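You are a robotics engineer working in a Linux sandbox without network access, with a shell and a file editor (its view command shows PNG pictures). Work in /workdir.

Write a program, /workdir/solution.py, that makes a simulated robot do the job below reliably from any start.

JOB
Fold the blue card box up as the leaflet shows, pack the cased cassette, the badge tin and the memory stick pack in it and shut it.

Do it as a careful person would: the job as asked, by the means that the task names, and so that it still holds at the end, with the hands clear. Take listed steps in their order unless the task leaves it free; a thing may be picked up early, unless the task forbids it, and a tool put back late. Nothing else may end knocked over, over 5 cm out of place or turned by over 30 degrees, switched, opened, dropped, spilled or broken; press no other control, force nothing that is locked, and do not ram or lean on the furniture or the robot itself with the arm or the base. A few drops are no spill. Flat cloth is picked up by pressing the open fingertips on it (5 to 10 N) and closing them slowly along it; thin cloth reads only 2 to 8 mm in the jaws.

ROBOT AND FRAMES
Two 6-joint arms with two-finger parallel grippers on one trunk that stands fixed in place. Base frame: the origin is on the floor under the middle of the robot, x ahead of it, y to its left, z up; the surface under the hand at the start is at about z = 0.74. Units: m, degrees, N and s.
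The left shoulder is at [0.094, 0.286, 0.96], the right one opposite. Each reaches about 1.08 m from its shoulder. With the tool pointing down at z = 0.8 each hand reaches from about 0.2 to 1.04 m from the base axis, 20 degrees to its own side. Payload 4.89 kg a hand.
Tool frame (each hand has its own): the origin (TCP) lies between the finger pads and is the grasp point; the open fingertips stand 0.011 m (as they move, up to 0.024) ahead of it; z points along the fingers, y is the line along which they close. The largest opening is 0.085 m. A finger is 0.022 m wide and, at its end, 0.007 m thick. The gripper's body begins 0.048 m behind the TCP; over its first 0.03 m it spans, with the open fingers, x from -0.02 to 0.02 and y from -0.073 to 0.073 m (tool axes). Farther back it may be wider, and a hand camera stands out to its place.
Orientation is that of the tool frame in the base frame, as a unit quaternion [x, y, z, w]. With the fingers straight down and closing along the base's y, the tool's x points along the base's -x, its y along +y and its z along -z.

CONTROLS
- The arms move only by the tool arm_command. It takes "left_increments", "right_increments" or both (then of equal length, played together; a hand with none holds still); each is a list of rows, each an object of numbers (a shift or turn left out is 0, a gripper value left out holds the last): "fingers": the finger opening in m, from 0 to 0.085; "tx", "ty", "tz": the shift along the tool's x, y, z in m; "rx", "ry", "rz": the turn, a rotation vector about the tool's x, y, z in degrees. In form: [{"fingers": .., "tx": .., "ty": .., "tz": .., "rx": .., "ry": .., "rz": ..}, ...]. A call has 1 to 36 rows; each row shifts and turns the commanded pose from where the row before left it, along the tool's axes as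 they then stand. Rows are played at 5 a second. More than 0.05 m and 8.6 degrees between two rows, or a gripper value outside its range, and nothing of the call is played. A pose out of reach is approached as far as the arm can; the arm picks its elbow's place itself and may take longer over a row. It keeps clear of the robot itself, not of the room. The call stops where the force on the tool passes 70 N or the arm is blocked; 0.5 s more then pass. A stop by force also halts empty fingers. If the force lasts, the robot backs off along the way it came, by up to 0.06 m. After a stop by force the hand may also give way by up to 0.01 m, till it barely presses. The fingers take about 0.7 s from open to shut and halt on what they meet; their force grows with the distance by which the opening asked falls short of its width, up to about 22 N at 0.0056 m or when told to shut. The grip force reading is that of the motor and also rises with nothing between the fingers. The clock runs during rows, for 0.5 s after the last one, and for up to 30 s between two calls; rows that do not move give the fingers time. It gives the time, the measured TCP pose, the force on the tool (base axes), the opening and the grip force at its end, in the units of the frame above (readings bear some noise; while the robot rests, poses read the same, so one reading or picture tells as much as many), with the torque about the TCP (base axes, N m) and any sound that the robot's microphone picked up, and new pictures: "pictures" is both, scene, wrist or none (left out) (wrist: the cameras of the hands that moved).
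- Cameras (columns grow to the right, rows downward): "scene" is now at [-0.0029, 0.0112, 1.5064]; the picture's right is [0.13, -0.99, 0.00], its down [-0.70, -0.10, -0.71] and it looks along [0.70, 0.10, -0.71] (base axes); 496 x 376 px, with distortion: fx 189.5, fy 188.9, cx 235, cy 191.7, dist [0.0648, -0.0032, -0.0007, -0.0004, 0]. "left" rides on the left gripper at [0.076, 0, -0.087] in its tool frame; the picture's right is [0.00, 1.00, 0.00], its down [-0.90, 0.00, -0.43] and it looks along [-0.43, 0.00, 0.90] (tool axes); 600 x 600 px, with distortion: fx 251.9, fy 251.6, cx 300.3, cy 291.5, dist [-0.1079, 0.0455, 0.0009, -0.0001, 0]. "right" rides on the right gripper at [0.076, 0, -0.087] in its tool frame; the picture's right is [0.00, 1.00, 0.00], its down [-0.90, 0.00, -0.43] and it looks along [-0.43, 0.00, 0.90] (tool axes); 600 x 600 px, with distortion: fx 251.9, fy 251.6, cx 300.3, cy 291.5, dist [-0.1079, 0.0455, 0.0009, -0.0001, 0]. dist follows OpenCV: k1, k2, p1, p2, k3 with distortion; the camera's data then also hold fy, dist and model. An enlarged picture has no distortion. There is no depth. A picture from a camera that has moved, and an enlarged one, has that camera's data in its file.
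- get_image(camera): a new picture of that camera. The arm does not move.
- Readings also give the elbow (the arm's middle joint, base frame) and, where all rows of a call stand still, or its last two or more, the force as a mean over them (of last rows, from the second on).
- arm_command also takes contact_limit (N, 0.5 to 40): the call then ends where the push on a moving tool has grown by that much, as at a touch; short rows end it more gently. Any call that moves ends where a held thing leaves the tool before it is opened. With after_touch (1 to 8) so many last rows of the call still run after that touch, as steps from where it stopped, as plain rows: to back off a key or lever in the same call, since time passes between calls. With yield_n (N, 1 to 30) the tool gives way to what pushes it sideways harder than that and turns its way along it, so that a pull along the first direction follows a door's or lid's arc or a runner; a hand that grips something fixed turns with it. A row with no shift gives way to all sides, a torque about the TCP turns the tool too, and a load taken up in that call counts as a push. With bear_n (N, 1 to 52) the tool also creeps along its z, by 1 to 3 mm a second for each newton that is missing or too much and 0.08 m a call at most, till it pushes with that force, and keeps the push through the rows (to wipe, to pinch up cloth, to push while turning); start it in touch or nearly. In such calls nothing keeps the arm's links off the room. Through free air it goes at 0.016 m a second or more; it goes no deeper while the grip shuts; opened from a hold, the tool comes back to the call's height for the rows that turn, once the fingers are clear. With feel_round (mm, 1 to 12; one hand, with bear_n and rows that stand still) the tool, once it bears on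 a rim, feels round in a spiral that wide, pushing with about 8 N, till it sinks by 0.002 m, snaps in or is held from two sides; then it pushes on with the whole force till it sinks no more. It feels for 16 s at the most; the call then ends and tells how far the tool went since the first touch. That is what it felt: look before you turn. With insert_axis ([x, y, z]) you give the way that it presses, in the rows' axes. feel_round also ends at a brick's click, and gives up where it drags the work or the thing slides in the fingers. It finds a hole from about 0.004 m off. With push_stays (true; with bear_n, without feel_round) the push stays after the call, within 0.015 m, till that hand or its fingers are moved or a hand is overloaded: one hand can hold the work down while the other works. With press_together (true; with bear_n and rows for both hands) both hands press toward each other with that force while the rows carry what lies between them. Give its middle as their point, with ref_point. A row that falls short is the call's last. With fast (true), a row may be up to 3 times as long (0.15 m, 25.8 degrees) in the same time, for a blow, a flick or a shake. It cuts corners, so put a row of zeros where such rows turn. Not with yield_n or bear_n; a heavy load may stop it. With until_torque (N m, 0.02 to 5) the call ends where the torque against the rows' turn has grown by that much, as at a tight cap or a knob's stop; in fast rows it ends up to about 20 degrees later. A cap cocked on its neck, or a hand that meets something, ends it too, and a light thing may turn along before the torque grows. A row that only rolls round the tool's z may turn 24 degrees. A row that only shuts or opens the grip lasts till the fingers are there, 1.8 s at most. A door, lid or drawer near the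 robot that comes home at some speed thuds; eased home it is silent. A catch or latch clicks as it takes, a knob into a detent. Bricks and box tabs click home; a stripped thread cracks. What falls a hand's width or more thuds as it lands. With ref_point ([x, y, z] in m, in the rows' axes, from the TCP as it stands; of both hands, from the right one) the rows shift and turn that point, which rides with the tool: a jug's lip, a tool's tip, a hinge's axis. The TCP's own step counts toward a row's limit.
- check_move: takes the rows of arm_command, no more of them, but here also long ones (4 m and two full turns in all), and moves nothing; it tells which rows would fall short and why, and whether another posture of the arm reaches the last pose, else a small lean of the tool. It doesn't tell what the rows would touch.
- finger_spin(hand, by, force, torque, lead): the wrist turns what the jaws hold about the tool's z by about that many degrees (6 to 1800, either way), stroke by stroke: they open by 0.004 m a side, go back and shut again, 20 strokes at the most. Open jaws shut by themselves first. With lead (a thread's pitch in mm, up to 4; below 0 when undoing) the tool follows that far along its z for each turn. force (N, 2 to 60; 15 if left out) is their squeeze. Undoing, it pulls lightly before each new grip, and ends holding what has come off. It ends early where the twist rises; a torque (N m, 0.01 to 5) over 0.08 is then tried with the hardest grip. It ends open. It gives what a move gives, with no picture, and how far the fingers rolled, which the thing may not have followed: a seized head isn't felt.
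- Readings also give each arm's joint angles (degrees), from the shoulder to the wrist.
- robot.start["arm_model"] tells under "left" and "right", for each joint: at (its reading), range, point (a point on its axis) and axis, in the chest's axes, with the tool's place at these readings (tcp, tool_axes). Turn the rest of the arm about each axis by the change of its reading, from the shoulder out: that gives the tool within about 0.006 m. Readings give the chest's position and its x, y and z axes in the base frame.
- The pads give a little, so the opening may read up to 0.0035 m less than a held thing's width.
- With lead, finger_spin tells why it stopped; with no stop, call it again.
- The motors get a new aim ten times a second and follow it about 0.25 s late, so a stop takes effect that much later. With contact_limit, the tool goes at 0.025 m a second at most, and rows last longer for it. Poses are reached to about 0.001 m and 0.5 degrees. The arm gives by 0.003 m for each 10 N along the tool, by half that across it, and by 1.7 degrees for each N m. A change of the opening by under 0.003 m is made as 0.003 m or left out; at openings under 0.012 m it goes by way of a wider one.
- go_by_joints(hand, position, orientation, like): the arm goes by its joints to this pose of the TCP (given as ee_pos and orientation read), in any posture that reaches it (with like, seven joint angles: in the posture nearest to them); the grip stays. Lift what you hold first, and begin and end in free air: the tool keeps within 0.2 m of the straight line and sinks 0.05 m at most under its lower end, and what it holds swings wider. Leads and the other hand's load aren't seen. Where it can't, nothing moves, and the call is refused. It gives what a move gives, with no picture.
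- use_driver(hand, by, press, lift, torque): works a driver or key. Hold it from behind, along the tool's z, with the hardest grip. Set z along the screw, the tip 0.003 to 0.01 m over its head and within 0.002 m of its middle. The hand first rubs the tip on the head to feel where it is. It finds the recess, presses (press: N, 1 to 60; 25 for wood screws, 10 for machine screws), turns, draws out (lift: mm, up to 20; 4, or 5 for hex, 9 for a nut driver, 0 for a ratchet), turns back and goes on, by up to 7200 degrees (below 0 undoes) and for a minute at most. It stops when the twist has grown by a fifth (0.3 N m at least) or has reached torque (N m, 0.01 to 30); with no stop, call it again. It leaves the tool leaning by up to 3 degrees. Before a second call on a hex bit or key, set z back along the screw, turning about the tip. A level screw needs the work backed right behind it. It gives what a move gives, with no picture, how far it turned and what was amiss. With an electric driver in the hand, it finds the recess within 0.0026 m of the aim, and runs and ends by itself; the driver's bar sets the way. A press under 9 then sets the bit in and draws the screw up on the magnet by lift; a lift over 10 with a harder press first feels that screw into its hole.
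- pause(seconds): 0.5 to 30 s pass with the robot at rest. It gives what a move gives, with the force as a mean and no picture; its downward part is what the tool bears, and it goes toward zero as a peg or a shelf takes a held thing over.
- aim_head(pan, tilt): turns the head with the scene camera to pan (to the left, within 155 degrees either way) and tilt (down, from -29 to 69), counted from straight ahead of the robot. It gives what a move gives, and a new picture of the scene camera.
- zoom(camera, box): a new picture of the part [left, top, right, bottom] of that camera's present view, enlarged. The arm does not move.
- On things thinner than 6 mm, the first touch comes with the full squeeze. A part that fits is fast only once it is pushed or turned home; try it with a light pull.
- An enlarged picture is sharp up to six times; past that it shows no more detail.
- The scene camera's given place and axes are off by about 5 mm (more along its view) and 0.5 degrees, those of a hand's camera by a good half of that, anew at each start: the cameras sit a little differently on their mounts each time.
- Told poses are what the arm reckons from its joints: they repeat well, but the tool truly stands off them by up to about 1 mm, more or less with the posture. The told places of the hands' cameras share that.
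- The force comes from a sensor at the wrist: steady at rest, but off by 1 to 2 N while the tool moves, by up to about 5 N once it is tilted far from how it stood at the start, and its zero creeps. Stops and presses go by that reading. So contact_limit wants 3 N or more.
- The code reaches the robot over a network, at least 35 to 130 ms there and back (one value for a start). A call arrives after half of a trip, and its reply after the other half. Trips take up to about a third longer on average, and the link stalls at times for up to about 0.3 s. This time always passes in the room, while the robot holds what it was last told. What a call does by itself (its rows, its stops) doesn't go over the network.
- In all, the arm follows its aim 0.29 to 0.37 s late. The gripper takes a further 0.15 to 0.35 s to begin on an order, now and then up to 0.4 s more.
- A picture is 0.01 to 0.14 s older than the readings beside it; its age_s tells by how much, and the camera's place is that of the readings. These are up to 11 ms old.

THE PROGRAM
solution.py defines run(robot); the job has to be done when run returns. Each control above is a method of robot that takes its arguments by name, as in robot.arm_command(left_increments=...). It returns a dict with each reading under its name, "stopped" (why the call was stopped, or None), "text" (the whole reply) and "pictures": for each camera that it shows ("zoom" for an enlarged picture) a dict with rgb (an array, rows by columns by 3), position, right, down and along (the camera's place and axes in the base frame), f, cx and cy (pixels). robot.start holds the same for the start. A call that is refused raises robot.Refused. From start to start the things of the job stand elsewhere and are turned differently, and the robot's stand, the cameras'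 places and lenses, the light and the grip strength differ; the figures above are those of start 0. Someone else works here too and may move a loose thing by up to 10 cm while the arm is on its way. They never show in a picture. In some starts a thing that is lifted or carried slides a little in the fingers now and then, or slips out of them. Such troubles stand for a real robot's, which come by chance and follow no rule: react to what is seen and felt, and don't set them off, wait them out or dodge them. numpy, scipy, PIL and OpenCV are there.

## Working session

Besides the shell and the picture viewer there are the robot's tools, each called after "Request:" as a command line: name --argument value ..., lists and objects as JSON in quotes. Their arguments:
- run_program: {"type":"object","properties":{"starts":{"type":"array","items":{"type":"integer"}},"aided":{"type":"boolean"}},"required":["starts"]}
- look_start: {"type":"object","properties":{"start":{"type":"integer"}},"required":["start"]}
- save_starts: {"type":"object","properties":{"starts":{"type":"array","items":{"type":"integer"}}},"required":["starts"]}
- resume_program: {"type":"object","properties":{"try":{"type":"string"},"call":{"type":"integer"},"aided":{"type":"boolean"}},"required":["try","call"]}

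Start 0 reads:
time_s: 0.0
left_ee_pos: [0.6657, 0.4345, 0.9749]
left_orientation: [0.0, 1.0, -0.001, 0.001]
left_wrist_force: [0.0, 0.0, 0.0]
left_torque: [0.0, 0.0, 0.0]
left_width: 0.0851
left_gripper_force: 0.1
left_joint angles: [-14.2, 17.5, 0.0, 94.8, 112.3, 89.9, -14.2]
left_elbow: [0.1851, 0.4449, 1.3651]
right_ee_pos: [0.6129, -0.2515, 1.0521]
right_orientation: [0.001, 1.0, 0.0, -0.001]
right_wrist_force: [0.0, 0.0, 0.0]
right_torque: [0.0, 0.0, 0.0]
right_width: 0.0851
right_gripper_force: 0.1
right_joint angles: [3.5, 10.8, 0.0, 91.5, 102.2, 90.0, 3.6]
right_elbow: [0.1391, -0.4078, 1.3781]
chest position: [-0.0001, -0.0001, 0.9599]
chest axes: [[1.0, 0.0, 0.0], [0.0, 1.0, 0.0], [0.0, 0.0, 1.0]]
head pan, tilt: [7.7, 45.0]
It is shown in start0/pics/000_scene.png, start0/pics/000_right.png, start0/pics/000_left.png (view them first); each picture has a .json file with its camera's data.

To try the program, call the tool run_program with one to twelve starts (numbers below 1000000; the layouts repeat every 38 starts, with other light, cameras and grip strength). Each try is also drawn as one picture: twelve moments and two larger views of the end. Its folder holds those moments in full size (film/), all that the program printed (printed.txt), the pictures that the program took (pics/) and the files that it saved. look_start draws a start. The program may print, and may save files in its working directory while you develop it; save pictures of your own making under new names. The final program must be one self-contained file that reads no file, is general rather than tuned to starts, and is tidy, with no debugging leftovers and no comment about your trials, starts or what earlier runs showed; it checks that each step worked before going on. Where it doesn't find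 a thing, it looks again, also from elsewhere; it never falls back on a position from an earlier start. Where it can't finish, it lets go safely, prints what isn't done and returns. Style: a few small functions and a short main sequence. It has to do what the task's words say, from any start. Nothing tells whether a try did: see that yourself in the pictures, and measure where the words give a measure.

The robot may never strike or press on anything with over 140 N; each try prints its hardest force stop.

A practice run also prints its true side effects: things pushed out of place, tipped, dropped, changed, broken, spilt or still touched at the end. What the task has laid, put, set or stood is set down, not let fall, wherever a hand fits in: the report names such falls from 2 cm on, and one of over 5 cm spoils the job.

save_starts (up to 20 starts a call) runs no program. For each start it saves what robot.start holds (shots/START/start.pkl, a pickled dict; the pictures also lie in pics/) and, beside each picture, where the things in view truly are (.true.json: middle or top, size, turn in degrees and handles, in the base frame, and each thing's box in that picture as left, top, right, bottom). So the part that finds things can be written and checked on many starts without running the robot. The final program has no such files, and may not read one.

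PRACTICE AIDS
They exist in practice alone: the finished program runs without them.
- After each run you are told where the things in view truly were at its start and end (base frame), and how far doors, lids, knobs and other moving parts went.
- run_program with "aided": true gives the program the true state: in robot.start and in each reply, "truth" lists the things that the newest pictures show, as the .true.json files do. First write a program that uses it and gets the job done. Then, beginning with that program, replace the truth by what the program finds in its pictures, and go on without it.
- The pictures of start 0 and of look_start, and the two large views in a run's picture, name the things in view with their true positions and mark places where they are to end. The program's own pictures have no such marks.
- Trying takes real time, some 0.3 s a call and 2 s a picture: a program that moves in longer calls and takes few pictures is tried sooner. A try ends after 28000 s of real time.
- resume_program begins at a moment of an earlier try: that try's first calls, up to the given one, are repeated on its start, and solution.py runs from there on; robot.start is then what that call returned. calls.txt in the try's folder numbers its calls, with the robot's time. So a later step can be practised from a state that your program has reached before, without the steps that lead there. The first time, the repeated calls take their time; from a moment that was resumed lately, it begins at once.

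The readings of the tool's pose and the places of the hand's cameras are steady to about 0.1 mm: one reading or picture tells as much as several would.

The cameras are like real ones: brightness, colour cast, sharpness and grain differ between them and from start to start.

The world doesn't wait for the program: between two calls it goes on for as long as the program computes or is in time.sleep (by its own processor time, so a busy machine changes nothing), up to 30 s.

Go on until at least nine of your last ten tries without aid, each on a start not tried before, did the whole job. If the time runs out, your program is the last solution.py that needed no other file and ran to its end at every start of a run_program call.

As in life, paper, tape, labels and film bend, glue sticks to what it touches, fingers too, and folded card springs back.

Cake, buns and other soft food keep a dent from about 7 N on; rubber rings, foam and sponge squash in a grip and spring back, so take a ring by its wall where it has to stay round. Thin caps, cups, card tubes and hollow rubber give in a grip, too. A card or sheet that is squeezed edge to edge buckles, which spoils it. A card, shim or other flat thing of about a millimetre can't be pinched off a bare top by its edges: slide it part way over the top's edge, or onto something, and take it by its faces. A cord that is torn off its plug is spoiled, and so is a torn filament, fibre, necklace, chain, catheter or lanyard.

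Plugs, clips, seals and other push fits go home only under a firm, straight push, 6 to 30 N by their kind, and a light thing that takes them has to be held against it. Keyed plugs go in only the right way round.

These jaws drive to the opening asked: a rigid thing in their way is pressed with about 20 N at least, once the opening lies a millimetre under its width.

```bash
cd /workdir; ls -laR . | head -50; nproc; free -g; python3 -c "import cv2, scipy, numpy; print(cv2.__version__, scipy.__version__, numpy.__version__)"; for f in start0/pics/*.json; do echo $f; cat $f; echo; done
```

```text
.:
total 16
drwxr-xr-x  4 agent agent 4096 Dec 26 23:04 .
drwxr-xr-x 22 root  root  4096 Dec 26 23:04 ..
drwxr-xr-x  2 agent agent 4096 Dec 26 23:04 pics
drwxr-xr-x  3 agent agent 4096 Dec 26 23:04 start0

./pics:
total 8
drwxr-xr-x 2 agent agent 4096 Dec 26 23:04 .
drwxr-xr-x 4 agent agent 4096 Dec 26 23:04 ..

./start0:
total 12
drwxr-xr-x 3 agent agent 4096 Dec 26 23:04 .
drwxr-xr-x 4 agent agent 4096 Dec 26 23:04 ..
drwxr-xr-x 2 agent agent 4096 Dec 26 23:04 pics

./start0/pics:
total 1160
drwxr-xr-x 2 agent agent   4096 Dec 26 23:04 .
drwxr-xr-x 3 agent agent   4096 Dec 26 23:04 ..
-rw-r--r-- 1 agent agent    275 Jan  1  1970 000_left.json
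-rw-r--r-- 1 agent agent 466504 Jan  1  1970 000_left.png
-rw-r--r-- 1 agent agent    275 Jan  1  1970 000_right.json
-rw-r--r-- 1 agent agent 412335 Jan  1  1970 000_right.png
-rw-r--r-- 1 agent agent    278 Jan  1  1970 000_scene.json
-rw-r--r-- 1 agent agent 285585 Jan  1  1970 000_scene.png
2
               total        used        free      shared  buff/cache   available
Mem:               3           0           3           0           0           3
Swap:              0           0           0
4.12.0 1.16.1 2.3.5
start0/pics/000_left.json
{"position": [0.5894, 0.4347, 1.0608], "right": [-0.0013, 1.0, -0.0009], "down": [0.9015, 0.0016, 0.4327], "along": [0.4327, -0.0003, -0.9015], "f": 251.9, "cx": 300.3, "cy": 291.5, "fy": 251.6, "dist": [-0.1079, 0.0455, 0.0009, -0.0001, 0], "model": "radial", "age_s": 0.02}
start0/pics/000_right.json
{"position": [0.5369, -0.2516, 1.1393], "right": [0.0009, 1.0, 0.0013], "down": [0.9027, -0.0013, 0.4304], "along": [0.4304, 0.0008, -0.9027], "f": 251.9, "cx": 300.3, "cy": 291.5, "fy": 251.6, "dist": [-0.1079, 0.0455, 0.0009, -0.0001, 0], "model": "radial", "age_s": 0.016}
start0/pics/000_scene.json
{"position": [-0.0029, 0.0112, 1.5064], "right": [0.1345, -0.9909, 0.0], "down": [-0.701, -0.0952, -0.7067], "along": [0.7003, 0.0951, -0.7075], "f": 189.5, "cx": 235.0, "cy": 191.7, "fy": 188.9, "dist": [0.0648, -0.0032, -0.0007, -0.0004, 0], "model": "radial", "age_s": 0.027}
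```

View /workdir/start0/pics/000_scene.png

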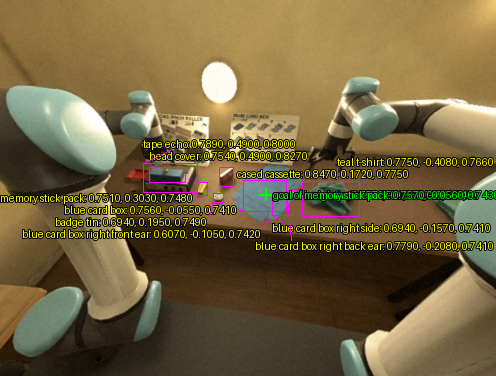

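View /workdir/start0/pics/000_right.png

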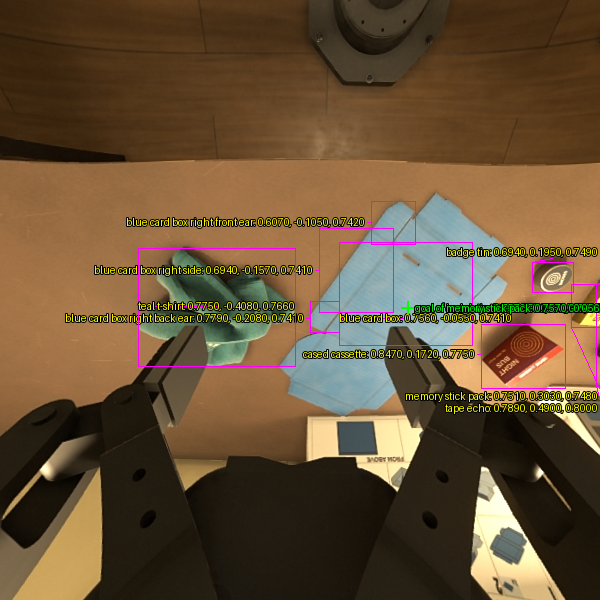

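View /workdir/start0/pics/000_left.png

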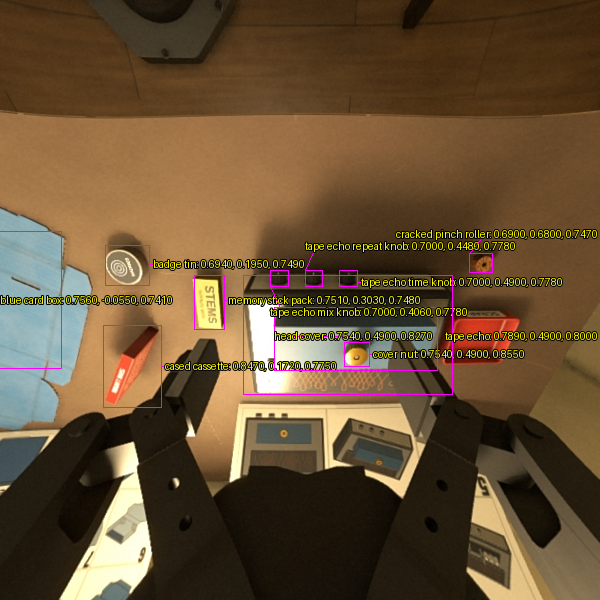

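Request:
save_starts --starts '[0,1,2,3,4,5,6,7,8,9,10,11,12,13,14,15,16,17,18,19]'

```text
shots/0: start.pkl, pics/000_scene.true.json, pics/000_right.true.json, pics/000_left.true.json
shots/1: start.pkl, pics/000_scene.true.json, pics/000_right.true.json, pics/000_left.true.json
shots/2: start.pkl, pics/000_scene.true.json, pics/000_right.true.json, pics/000_left.true.json
shots/3: start.pkl, pics/000_scene.true.json, pics/000_right.true.json, pics/000_left.true.json
shots/4: start.pkl, pics/000_scene.true.json, pics/000_right.true.json, pics/000_left.true.json
shots/5: start.pkl, pics/000_scene.true.json, pics/000_right.true.json, pics/000_left.true.json
shots/6: start.pkl, pics/000_scene.true.json, pics/000_right.true.json, pics/000_left.true.json
shots/7: start.pkl, pics/000_scene.true.json, pics/000_right.true.json, pics/000_left.true.json
shots/8: start.pkl, pics/000_scene.true.json, pics/000_right.true.json, pics/000_left.true.json
shots/9: start.pkl, pics/000_scene.true.json, pics/000_right.true.json, pics/000_left.true.json
shots/10: start.pkl, pics/000_scene.true.json, pics/000_right.true.json, pics/000_left.true.json
shots/11: start.pkl, pics/000_scene.true.json, pics/000_right.true.json, pics/000_left.true.json
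shots/12: start.pkl, pics/000_scene.true.json, pics/000_right.true.json, pics/000_left.true.json
shots/13: start.pkl, pics/000_scene.true.json, pics/000_right.true.json, pics/000_left.true.json
shots/14: start.pkl, pics/000_scene.true.json, pics/000_right.true.json, pics/000_left.true.json
shots/15: start.pkl, pics/000_scene.true.json, pics/000_right.true.json, pics/000_left.true.json
shots/16: start.pkl, pics/000_scene.true.json, pics/000_right.true.json, pics/000_left.true.json
shots/17: start.pkl, pics/000_scene.true.json, pics/000_right.true.json, pics/000_left.true.json
shots/18: start.pkl, pics/000_scene.true.json, pics/000_right.true.json, pics/000_left.true.json
shots/19: start.pkl, pics/000_scene.true.json, pics/000_right.true.json, pics/000_left.true.json
```

```bash
cd /workdir; cat > solution.py <<'EOF'
import numpy as np, pickle
from PIL import Image
def run(robot):
    s = robot.start
    print({k:v for k,v in s.items() if k not in ('pictures',)})
    r = robot.zoom(camera='scene', box=[222,105,308,170])
    print(r['text'])
    r = robot.zoom(camera='scene', box=[228,110,268,140])
    r = robot.zoom(camera='scene', box=[262,110,302,140])
    r = robot.zoom(camera='scene', box=[215,160,325,240])
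    r = robot.zoom(camera='right', box=[270,180,530,440])
    print({k:v for k,v in r['pictures']['zoom'].items() if k!='rgb'})
EOF
```

```text
(no output)
```

Request:
run_program --starts '[0]' --aided true

```text
start 0: the program ran to its end; ended at 0 s after 5 calls; force stops 0; side effects: none; picture: runs/002_start0/film.png
truly, at the start (base frame, m): blue card box middle [0.756, -0.055, 0.741], turned -121.0 degrees; cased cassette middle [0.847, 0.172, 0.775], turned -33.0 degrees; blue card box inside top [0.757, -0.056, 0.743], turned -121.0 degrees; badge tin middle [0.694, 0.195, 0.749], turned -175.0 degrees; memory stick pack middle [0.751, 0.303, 0.748], turned -4.0 degrees; cover nut middle [0.754, 0.49, 0.855], turned -90.0 degrees; head cover middle [0.754, 0.49, 0.827], turned -90.0 degrees; tape echo repeat knob middle [0.7, 0.448, 0.778], turned to 135.0 degrees (shut 0.0, open 270.0); tape echo mix knob middle [0.7, 0.406, 0.778], turned to 135.0 degrees (shut 0.0, open 270.0); tape echo time knob middle [0.7, 0.49, 0.778], turned to 135.0 degrees (shut 0.0, open 270.0); tape echo middle [0.789, 0.49, 0.8], turned -90.0 degrees; blue card box right side middle [0.694, -0.157, 0.741], turned to 0.0 degrees (shut 90.0, open 0.0); cracked pinch roller middle [0.69, 0.68, 0.747], turned -90.0 degrees; blue card box right front ear middle [0.607, -0.105, 0.742], turned to -0.0 degrees (shut 90.0, open 0.0); blue card box right back ear middle [0.779, -0.208, 0.741], turned to 0.0 degrees (shut 90.0, open 0.0); teal t-shirt middle [0.775, -0.408, 0.766], its own corners (two of the hem, then the upper outer ends) [[0.72, -0.431, 0.746], [0.745, -0.384, 0.742], [0.784, -0.442, 0.741], [0.773, -0.262, 0.747]], the middle of its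 top edge [0.814, -0.37, 0.742], 20% lying open
truly, at the end (base frame, m): blue card box middle [0.756, -0.055, 0.741], turned -121.0 degrees; cased cassette middle [0.847, 0.172, 0.775], turned -33.0 degrees; blue card box inside top [0.757, -0.056, 0.743], turned -121.0 degrees; badge tin middle [0.694, 0.195, 0.749], turned -175.0 degrees; memory stick pack middle [0.751, 0.303, 0.748], turned -4.0 degrees; cover nut middle [0.754, 0.49, 0.855], turned -90.0 degrees; head cover middle [0.754, 0.49, 0.827], turned -90.0 degrees; tape echo repeat knob middle [0.7, 0.448, 0.778], turned to 135.0 degrees (shut 0.0, open 270.0); tape echo mix knob middle [0.7, 0.406, 0.778], turned to 135.0 degrees (shut 0.0, open 270.0); tape echo time knob middle [0.7, 0.49, 0.778], turned to 135.0 degrees (shut 0.0, open 270.0); tape echo middle [0.789, 0.49, 0.8], turned -90.0 degrees; blue card box right side middle [0.694, -0.157, 0.741], turned to 0.0 degrees (shut 90.0, open 0.0); cracked pinch roller middle [0.69, 0.68, 0.747], turned -90.0 degrees; blue card box right front ear middle [0.607, -0.105, 0.742], turned to -0.0 degrees (shut 90.0, open 0.0); blue card box right back ear middle [0.779, -0.208, 0.741], turned to 0.0 degrees (shut 90.0, open 0.0); teal t-shirt middle [0.775, -0.408, 0.766], its own corners (two of the hem, then the upper outer ends) [[0.72, -0.431, 0.746], [0.745, -0.384, 0.742], [0.784, -0.442, 0.741], [0.773, -0.262, 0.747]], the middle of its top edge [0.814, -0.37, 0.742], 20% lying open
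truly, parts that move: tape echo repeat knob turns from 0 (shut) to 270 (open) degrees: 135 at the start, 135 to 135 on the way, 135 at the end; tape echo mix knob turns from 0 (shut) to 270 (open) degrees: 135 at the start, 135 to 135 on the way, 135 at the end; tape echo time knob turns from 0 (shut) to 270 (open) degrees: 135 at the start, 135 to 135 on the way, 135 at the end; blue card box right side turns from 90 (shut) to 0 (open) degrees: 0 at the start, 0 to 0 on the way, 0 at the end; blue card box right front ear turns from 90 (shut) to 0 (open) degrees: -0 at the start, -0 to -0 on the way, -0 at the end; blue card box right back ear turns from 90 (shut) to 0 (open) degrees: 0 at the start, 0 to 0 on the way, 0 at the end
ear', 'centre': [0.607, -0.105, 0.742], 'handles': [[0.591, -0.089, 0.742]], 'moves': 'turns', 'axis': [0.52, 0.86, 0.0], 'pivot': [0.631, -0.12, 0.741], 'now': -0.0, 'shut_open': [90.0, 0.0]}, {'name': 'blue card box right back ear', 'centre': [0.779, -0.208, 0.741], 'handles': [[0.798, -0.214, 0.741]], 'moves': 'turns', 'axis': [-0.52, -0.86, 0.0], 'pivot': [0.757, -0.196, 0.741], 'now': 0.0, 'shut_open': [90.0, 0.0]}, {'name': 'teal t-shirt', 'centre': [0.775, -0.408, 0.766], 'corners': [[0.651, -0.442, 0.746], [0.782, -0.542, 0.77], [0.889, -0.373, 0.743], [0.762, -0.259, 0.748]], 'top_z': 0.821, 'own_corners': [[0.72, -0.431, 0.746], [0.745, -0.384, 0.742], [0.784, -0.442, 0.741], [0.773, -0.262, 0.747]], 'lies_open': 0.2, 'neck': [0.814, -0.37, 0.742]}], 'arm_model': {'left': {'at': [-14.22, 17.47, 0.0, 94.78, 112.3, 89.87, -14.21], 'range': [[-170.0, 170.0], [-95.0, 112.0], [0.0, 0.0], [2.0, 164.0], [-66.0, 273.0], [-170.0, 170.0], [-175.0, 175.0]], 'point': [[0.06, 0.42, 0.0], [0.0939, 0.2862, 0.0], [0.0939, 0.2862, 0.0], [0.1854, 0.4445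, 0.4054], [0.5371, 0.5337, 0.257], [0.5683, 0.4106, 0.257], [0.6654, 0.4349, 0.1571]], 'axis': [[0.0, 0.0, -1.0], [-0.2456, 0.9694, 0.0], [0.0, 0.0, 0.0], [-0.2456, 0.9694, 0.0], [0.2456, -0.9694, 0.0], [0.9694, 0.2456, 0.001], [-0.0015, 0.002, 1.0]], 'slides': [False, False, False, False, False, False, False], 'tcp': [0.6656, 0.4346, 0.0151], 'tool_axes': [[-1.0, -0.0002, -0.0015], [-0.0002, 1.0, -0.002], [0.0015, -0.002, -1.0]]}, 'right': {'at': [3.53, 10.77, 0.0, 91.48, 102.2, 89.97, 3.64], 'range': [[-170.0, 170.0], [-95.0, 112.0], [0.0, 0.0], [2.0, 164.0], [-66.0, 273.0], [-170.0, 170.0], [-175.0, 175.0]], 'point': [[0.06, -0.42, 0.0], [0.0515, -0.2823, 0.0], [0.0515, -0.2823, 0.0], [0.1389, -0.4081, 0.4175], [0.5212, -0.3845, 0.3343], [0.5134, -0.2578, 0.3343], [0.6131, -0.2516, 0.2343]], 'axis': [[0.0, 0.0, 1.0], [-0.0616, 0.9981, 0.0], [0.0, 0.0, 0.0], [-0.0616, 0.9981, 0.0], [0.0616, -0.9981, 0.0], [-0.9981, -0.0616, 0.0009], [-0.0009, 0.0004, -1.0]], 'slides': [False, False, False, False, False, False, False], 'tcp': [0.613, -0.2515, 0.0922], 'tool_axes': [[-1.0, 0.002, 0.0009], [0.002, 1.0, 0.0004], [-0.0009, 0.0004, -1.0]]}}}
5.82 times; it has an f, cx and cy of its own
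{'position': array([ 0.5369, -0.2515,  1.1392]), 'right': array([8.0e-04, 1.0e+00, 1.4e-03]), 'down': array([ 0.9028, -0.0014,  0.4301]), 'along': array([ 0.4301,  0.001 , -0.9028]), 'f': 544.0, 'cx': 68.4, 'cy': 258.3, 'age_s': 0.025}
```

```bash
cd /workdir; ls -R runs/002_start0; cat runs/002_start0/calls.txt; cat shots/0/pics/000_right.true.json; echo; cat shots/0/pics/000_left.true.json; echo;  cat shots/0/pics/000_scene.true.json; head -c 2500 runs/002_start0/printed.txt
```

```text
runs/002_start0:
calls.txt
film
film.png
pics
printed.txt
solution.py

runs/002_start0/film:
00_0s.png
01_0s.png
02_0s.png
03_0s.png
04_0s.png
05_0s.png
06_0s.png
07_0s.png
08_0s.png
09_0s.png
10_0s.png
11_0s.png

runs/002_start0/pics:
000_left.json
000_left.png
000_right.json
000_right.png
000_scene.json
000_scene.png
001_zoom.json
001_zoom.png
002_zoom.json
002_zoom.png
003_zoom.json
003_zoom.png
004_zoom.json
004_zoom.png
005_zoom.json
005_zoom.png
1 0.1 s zoom
2 0.1 s zoom
3 0.2 s zoom
4 0.2 s zoom
5 0.3 s zoom
{"time_s": 0.0, "things": [{"name": "blue card box", "centre": [0.756, -0.055, 0.741], "size": [0.193, 0.153, 0.003], "yaw": -121.0, "tilt": 0, "foot_top_z": [0.74, 0.743], "box": [339, 242, 472, 345]}, {"name": "cased cassette", "centre": [0.847, 0.172, 0.775], "size": [0.109, 0.07, 0.017], "yaw": -33.0, "tilt": 90, "foot_top_z": [0.74, 0.81], "box": [481, 324, 565, 388]}, {"name": "blue card box inside", "top": [0.757, -0.056, 0.743], "size": [0.166, 0.116], "yaw": -121.0}, {"name": "badge tin", "centre": [0.694, 0.195, 0.749], "size": [0.051, 0.051, 0.018], "yaw": -175.0, "tilt": 0, "foot_top_z": [0.74, 0.758], "box": [532, 262, 573, 292]}, {"name": "memory stick pack", "centre": [0.751, 0.303, 0.748], "size": [0.078, 0.034, 0.017], "yaw": -4.0, "tilt": 0, "foot_top_z":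 [0.74, 0.757], "box": [571, 284, 630, 327]}, {"name": "cover nut", "centre": [0.754, 0.49, 0.855], "size": [0.024, 0.024, 0.014], "yaw": -90.0, "tilt": 0, "foot_top_z": [0.848, 0.862]}, {"name": "head cover", "centre": [0.754, 0.49, 0.827], "size": [0.17, 0.056, 0.042], "yaw": -90.0, "tilt": 0, "foot_top_z": [0.806, 0.848]}, {"name": "tape echo repeat knob", "centre": [0.7, 0.448, 0.778], "handles": [[0.699, 0.448, 0.778]], "moves": "turns", "axis": [1.0, 0.0, 0.0], "pivot": [0.706, 0.448, 0.778], "now": 135.0, "shut_open": [0.0, 270.0]}, {"name": "tape echo mix knob", "centre": [0.7, 0.406, 0.778], "handles": [[0.699, 0.406, 0.778]], "moves": "turns", "axis": [1.0, 0.0, 0.0], "pivot": [0.706, 0.406, 0.778], "now": 135.0, "shut_open": [0.0, 270.0]}, {"name": "tape echo time knob", "centre": [0.7, 0.49, 0.778], "handles": [[0.699, 0.49, 0.778]], "moves": "turns", "axis": [1.0, 0.0, 0.0], "pivot": [0.706, 0.49, 0.778], "now": 135.0, "shut_open": [0.0, 270.0]}, {"name": "tape echo", "centre": [0.789, 0.49, 0.8], "size": [0.25, 0.165, 0.121], "yaw": -90.0, "tilt": 0, "foot_top_z": [0.74, 0.861], "box": [596, 283, 715, 385]}, {"name": "blue card box right side", "centre": [0.694, -0.157, 0.741], "moves": "turns", "axis": [-0.86, 0.52, 0.0], "pivot": [0.706, -0.138, 0.741], "now": 0.0, "shut_open": [90.0, 0.0], "box": [319, 228, 393, 312]}, {"name": "cracked pinch roller", "centre": [0.69, 0.68, 0.747], "size": [0.023, 0.023, 0.014], "yaw": -90.0, "tilt": 0, "foot_top_z": [0.74, 0.754]}, {"name": "blue card box right front ear", "centre": [0.607, -0.105, 0.742], "handles": [[0.591, -0.089, 0.742]], "moves": "turns", "axis": [0.52, 0.86, 0.0], "pivot": [0.631, -0.12, 0.741], "now": -0.0, "shut_open": [90.0, 0.0], "box": [371, 201, 415, 244]}, {"name": "blue card box right back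 ear", "centre": [0.779, -0.208, 0.741], "handles": [[0.798, -0.214, 0.741]], "moves": "turns", "axis": [-0.52, -0.86, 0.0], "pivot": [0.757, -0.196, 0.741], "now": 0.0, "shut_open": [90.0, 0.0], "box": [310, 301, 339, 332]}, {"name": "teal t-shirt", "centre": [0.775, -0.408, 0.766], "corners": [[0.651, -0.442, 0.746], [0.782, -0.542, 0.77], [0.889, -0.373, 0.743], [0.762, -0.259, 0.748]], "top_z": 0.821, "own_corners": [[0.72, -0.431, 0.746], [0.745, -0.384, 0.742], [0.784, -0.442, 0.741], [0.773, -0.262, 0.747]], "lies_open": 0.2, "neck": [0.814, -0.37, 0.742], "box": [138, 248, 295, 366]}]}
{"time_s": 0.0, "things": [{"name": "blue card box", "centre": [0.756, -0.055, 0.741], "size": [0.193, 0.153, 0.003], "yaw": -121.0, "tilt": 0, "foot_top_z": [0.74, 0.743], "box": [-113, 231, 61, 368]}, {"name": "cased cassette", "centre": [0.847, 0.172, 0.775], "size": [0.109, 0.07, 0.017], "yaw": -33.0, "tilt": 90, "foot_top_z": [0.74, 0.81], "box": [103, 325, 161, 407]}, {"name": "blue card box inside", "top": [0.757, -0.056, 0.743], "size": [0.166, 0.116], "yaw": -121.0}, {"name": "badge tin", "centre": [0.694, 0.195, 0.749], "size": [0.051, 0.051, 0.018], "yaw": -175.0, "tilt": 0, "foot_top_z": [0.74, 0.758], "box": [105, 245, 149, 285]}, {"name": "memory stick pack", "centre": [0.751, 0.303, 0.748], "size": [0.078, 0.034, 0.017], "yaw": -4.0, "tilt": 0, "foot_top_z": [0.74, 0.757], "box": [194, 275, 224, 329]}, {"name": "cover nut", "centre": [0.754, 0.49, 0.855], "size": [0.024, 0.024, 0.014], "yaw": -90.0, "tilt": 0, "foot_top_z": [0.848, 0.862], "box": [344, 342, 369, 366]}, {"name": "head cover", "centre": [0.754, 0.49, 0.827], "size": [0.17, 0.056, 0.042], "yaw": -90.0, "tilt": 0, "foot_top_z": [0.806, 0.848], "box": [274, 307, 437, 370]}, {"name": "tape echo repeat knob",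 "centre": [0.7, 0.448, 0.778], "handles": [[0.699, 0.448, 0.778]], "moves": "turns", "axis": [1.0, 0.0, 0.0], "pivot": [0.706, 0.448, 0.778], "now": 135.0, "shut_open": [0.0, 270.0], "box": [305, 270, 322, 286]}, {"name": "tape echo mix knob", "centre": [0.7, 0.406, 0.778], "handles": [[0.699, 0.406, 0.778]], "moves": "turns", "axis": [1.0, 0.0, 0.0], "pivot": [0.706, 0.406, 0.778], "now": 135.0, "shut_open": [0.0, 270.0], "box": [270, 270, 288, 286]}, {"name": "tape echo time knob", "centre": [0.7, 0.49, 0.778], "handles": [[0.699, 0.49, 0.778]], "moves": "turns", "axis": [1.0, 0.0, 0.0], "pivot": [0.706, 0.49, 0.778], "now": 135.0, "shut_open": [0.0, 270.0], "box": [339, 270, 357, 286]}, {"name": "tape echo", "centre": [0.789, 0.49, 0.8], "size": [0.25, 0.165, 0.121], "yaw": -90.0, "tilt": 0, "foot_top_z": [0.74, 0.861], "box": [243, 275, 452, 394]}, {"name": "blue card box right side", "centre": [0.694, -0.157, 0.741], "moves": "turns", "axis": [-0.86, 0.52, 0.0], "pivot": [0.706, -0.138, 0.741], "now": 0.0, "shut_open": [90.0, 0.0]}, {"name": "cracked pinch roller", "centre": [0.69, 0.68, 0.747], "size": [0.023, 0.023, 0.014], "yaw": -90.0, "tilt": 0, "foot_top_z": [0.74, 0.754], "box": [469, 253, 492, 272]}, {"name": "blue card box right front ear", "centre": [0.607, -0.105, 0.742], "handles": [[0.591, -0.089, 0.742]], "moves": "turns", "axis": [0.52, 0.86, 0.0], "pivot": [0.631, -0.12, 0.741], "now": -0.0, "shut_open": [90.0, 0.0]}, {"name": "blue card box right back ear", "centre": [0.779, -0.208, 0.741], "handles": [[0.798, -0.214, 0.741]], "moves": "turns", "axis": [-0.52, -0.86, 0.0], "pivot": [0.757, -0.196, 0.741], "now": 0.0, "shut_open": [90.0, 0.0]}, {"name": "teal t-shirt", "centre": [0.775, -0.408, 0.766], "corners": [[0.651, -0.442, 0.746], [0.782, -0.542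, 0.77], [0.889, -0.373, 0.743], [0.762, -0.259, 0.748]], "top_z": 0.821, "own_corners": [[0.72, -0.431, 0.746], [0.745, -0.384, 0.742], [0.784, -0.442, 0.741], [0.773, -0.262, 0.747]], "lies_open": 0.2, "neck": [0.814, -0.37, 0.742]}]}
{"time_s": 0.0, "things": [{"name": "blue card box", "centre": [0.756, -0.055, 0.741], "size": [0.193, 0.153, 0.003], "yaw": -121.0, "tilt": 0, "foot_top_z": [0.74, 0.743], "box": [243, 180, 286, 211]}, {"name": "cased cassette", "centre": [0.847, 0.172, 0.775], "size": [0.109, 0.07, 0.017], "yaw": -33.0, "tilt": 90, "foot_top_z": [0.74, 0.81], "box": [219, 167, 233, 186]}, {"name": "blue card box inside", "top": [0.757, -0.056, 0.743], "size": [0.166, 0.116], "yaw": -121.0}, {"name": "badge tin", "centre": [0.694, 0.195, 0.749], "size": [0.051, 0.051, 0.018], "yaw": -175.0, "tilt": 0, "foot_top_z": [0.74, 0.758], "box": [213, 193, 223, 202]}, {"name": "memory stick pack", "centre": [0.751, 0.303, 0.748], "size": [0.078, 0.034, 0.017], "yaw": -4.0, "tilt": 0, "foot_top_z": [0.74, 0.757], "box": [197, 182, 207, 195]}, {"name": "cover nut", "centre": [0.754, 0.49, 0.855], "size": [0.024, 0.024, 0.014], "yaw": -90.0, "tilt": 0, "foot_top_z": [0.848, 0.862]}, {"name": "head cover", "centre": [0.754, 0.49, 0.827], "size": [0.17, 0.056, 0.042], "yaw": -90.0, "tilt": 0, "foot_top_z": [0.806, 0.848], "box": [149, 167, 185, 182]}, {"name": "tape echo repeat knob", "centre": [0.7, 0.448, 0.778], "handles": [[0.699, 0.448, 0.778]], "moves": "turns", "axis": [1.0, 0.0, 0.0], "pivot": [0.706, 0.448, 0.778], "now": 135.0, "shut_open": [0.0, 270.0]}, {"name": "tape echo mix knob", "centre": [0.7, 0.406, 0.778], "handles": [[0.699, 0.406, 0.778]], "moves": "turns", "axis": [1.0, 0.0, 0.0], "pivot": [0.706, 0.406, 0.778], "now": 135.0, "shut_open": [0.0,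 270.0]}, {"name": "tape echo time knob", "centre": [0.7, 0.49, 0.778], "handles": [[0.699, 0.49, 0.778]], "moves": "turns", "axis": [1.0, 0.0, 0.0], "pivot": [0.706, 0.49, 0.778], "now": 135.0, "shut_open": [0.0, 270.0]}, {"name": "tape echo", "centre": [0.789, 0.49, 0.8], "size": [0.25, 0.165, 0.121], "yaw": -90.0, "tilt": 0, "foot_top_z": [0.74, 0.861], "box": [143, 163, 197, 192]}, {"name": "blue card box right side", "centre": [0.694, -0.157, 0.741], "moves": "turns", "axis": [-0.86, 0.52, 0.0], "pivot": [0.706, -0.138, 0.741], "now": 0.0, "shut_open": [90.0, 0.0], "box": [272, 195, 293, 215]}, {"name": "cracked pinch roller", "centre": [0.69, 0.68, 0.747], "size": [0.023, 0.023, 0.014], "yaw": -90.0, "tilt": 0, "foot_top_z": [0.74, 0.754]}, {"name": "blue card box right front ear", "centre": [0.607, -0.105, 0.742], "handles": [[0.591, -0.089, 0.742]], "moves": "turns", "axis": [0.52, 0.86, 0.0], "pivot": [0.631, -0.12, 0.741], "now": -0.0, "shut_open": [90.0, 0.0], "box": [267, 211, 279, 221]}, {"name": "blue card box right back ear", "centre": [0.779, -0.208, 0.741], "handles": [[0.798, -0.214, 0.741]], "moves": "turns", "axis": [-0.52, -0.86, 0.0], "pivot": [0.757, -0.196, 0.741], "now": 0.0, "shut_open": [90.0, 0.0], "box": [287, 190, 296, 198]}, {"name": "teal t-shirt", "centre": [0.775, -0.408, 0.766], "corners": [[0.651, -0.442, 0.746], [0.782, -0.542, 0.77], [0.889, -0.373, 0.743], [0.762, -0.259, 0.748]], "top_z": 0.821, "own_corners": [[0.72, -0.431, 0.746], [0.745, -0.384, 0.742], [0.784, -0.442, 0.741], [0.773, -0.262, 0.747]], "lies_open": 0.2, "neck": [0.814, -0.37, 0.742], "box": [302, 181, 359, 216]}]}{'stopped': None, 'text': 'time_s: 0.0\nleft_ee_pos: [0.6657, 0.4345, 0.9749]\nleft_orientation: [0.0, 1.0, -0.001, 0.001]\nleft_wrist_force: [0.0, 0.0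, 0.0]\nleft_torque: [0.0, 0.0, 0.0]\nleft_width: 0.0851\nleft_gripper_force: 0.1\nleft_joint angles: [-14.2, 17.5, 0.0, 94.8, 112.3, 89.9, -14.2]\nleft_elbow: [0.1851, 0.4449, 1.3651]\nright_ee_pos: [0.6129, -0.2515, 1.0521]\nright_orientation: [0.001, 1.0, 0.0, -0.001]\nright_wrist_force: [0.0, 0.0, 0.0]\nright_torque: [0.0, 0.0, 0.0]\nright_width: 0.0851\nright_gripper_force: 0.1\nright_joint angles: [3.5, 10.8, 0.0, 91.5, 102.2, 90.0, 3.6]\nright_elbow: [0.1391, -0.4078, 1.3781]\nchest position: [-0.0001, -0.0001, 0.9599]\nchest axes: [[1.0, 0.0, 0.0], [0.0, 1.0, 0.0], [0.0, 0.0, 1.0]]\nhead pan, tilt: [7.7, 45.0]', 'time_s': 0.0, 'left_ee_pos': [0.6657, 0.4345, 0.9749], 'left_orientation': [0.0, 1.0, -0.001, 0.001], 'left_wrist_force': [0.0, 0.0, 0.0], 'left_torque': [0.0, 0.0, 0.0], 'left_width': 0.0851, 'left_gripper_force': 0.1, 'left_joint angles': [-14.2, 17.5, 0.0, 94.8, 112.3, 89.9, -14.2], 'left_elbow': [0.1851, 0.4449, 1.3651], 'right_ee_pos': [0.6129, -0.2515, 1.0521], 'right_orientation': [0.001, 1.0, 0.0, -0.001], 'right_wrist_force': [0.0, 0.0, 0.0], 'right_torque': [0.0, 0.0, 0.0], 'right_width': 0.0851, 'right_gripper_force': 0.1, 'right_joint angles': [3.5, 10.8, 0.0, 91.5, 102.2, 90.0, 3.6], 'right_elbow': [0.1391, -0.4078, 1.3781], 'chest position': [-0.0001, -0.0001, 0.9599], 'chest axes': [[1.0, 0.0, 0.0], [0.0, 1.0, 0.0], [0.0, 0.0, 1.0]], 'head pan, tilt': [7.7, 45.0], 'truth': [{'name': 'blue card box', 'centre': [0.756, -0.055, 0.741], 'size': [0.193, 0.153, 0.003], 'yaw': -121.0, 'tilt': 0, 'foot_top_z': [0.74, 0.743]}, {'name': 'cased cassette', 'centre': [0.847, 0.172, 0.775], 'size': [0.109, 0.07, 0.017], 'yaw': -33.0, 'tilt': 90, 'foot_top_z': [0.74, 0.81]}, {'name': 'blue card box inside', 'top': [0.757, -0.056, 0.743], 'size': [0.166,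 0.116], 'yaw': -121.0}, {'name': 'badge tin', 'centre': [0.694, 0.195, 0.749], 'size': [0.051, 0.051, 0.018], 'yaw': -175.0, 'tilt': 0, 'foot_top_z': [0.74, 0.758]}, {'name': 'memory stick pack', 'centre': [0.751, 0.303, 0.748], 'size': [0.078, 0.034, 0.017], 'yaw': -4.0, 'tilt': 0, 'foot_top_z': [0.74, 0.757]}, {'name': 'cover nut', 'centre': [0.754, 0.49, 0.855], 'size': [0.024, 0.024, 0.014], 'yaw': -90.0, 'tilt': 0, 'foot_top_z': [0.848, 0.862]}, {'name': 'head cover', 'centre': [0.754, 0.49, 0.827], 'size': [0.17, 0.056, 0.042], 'yaw': -
```

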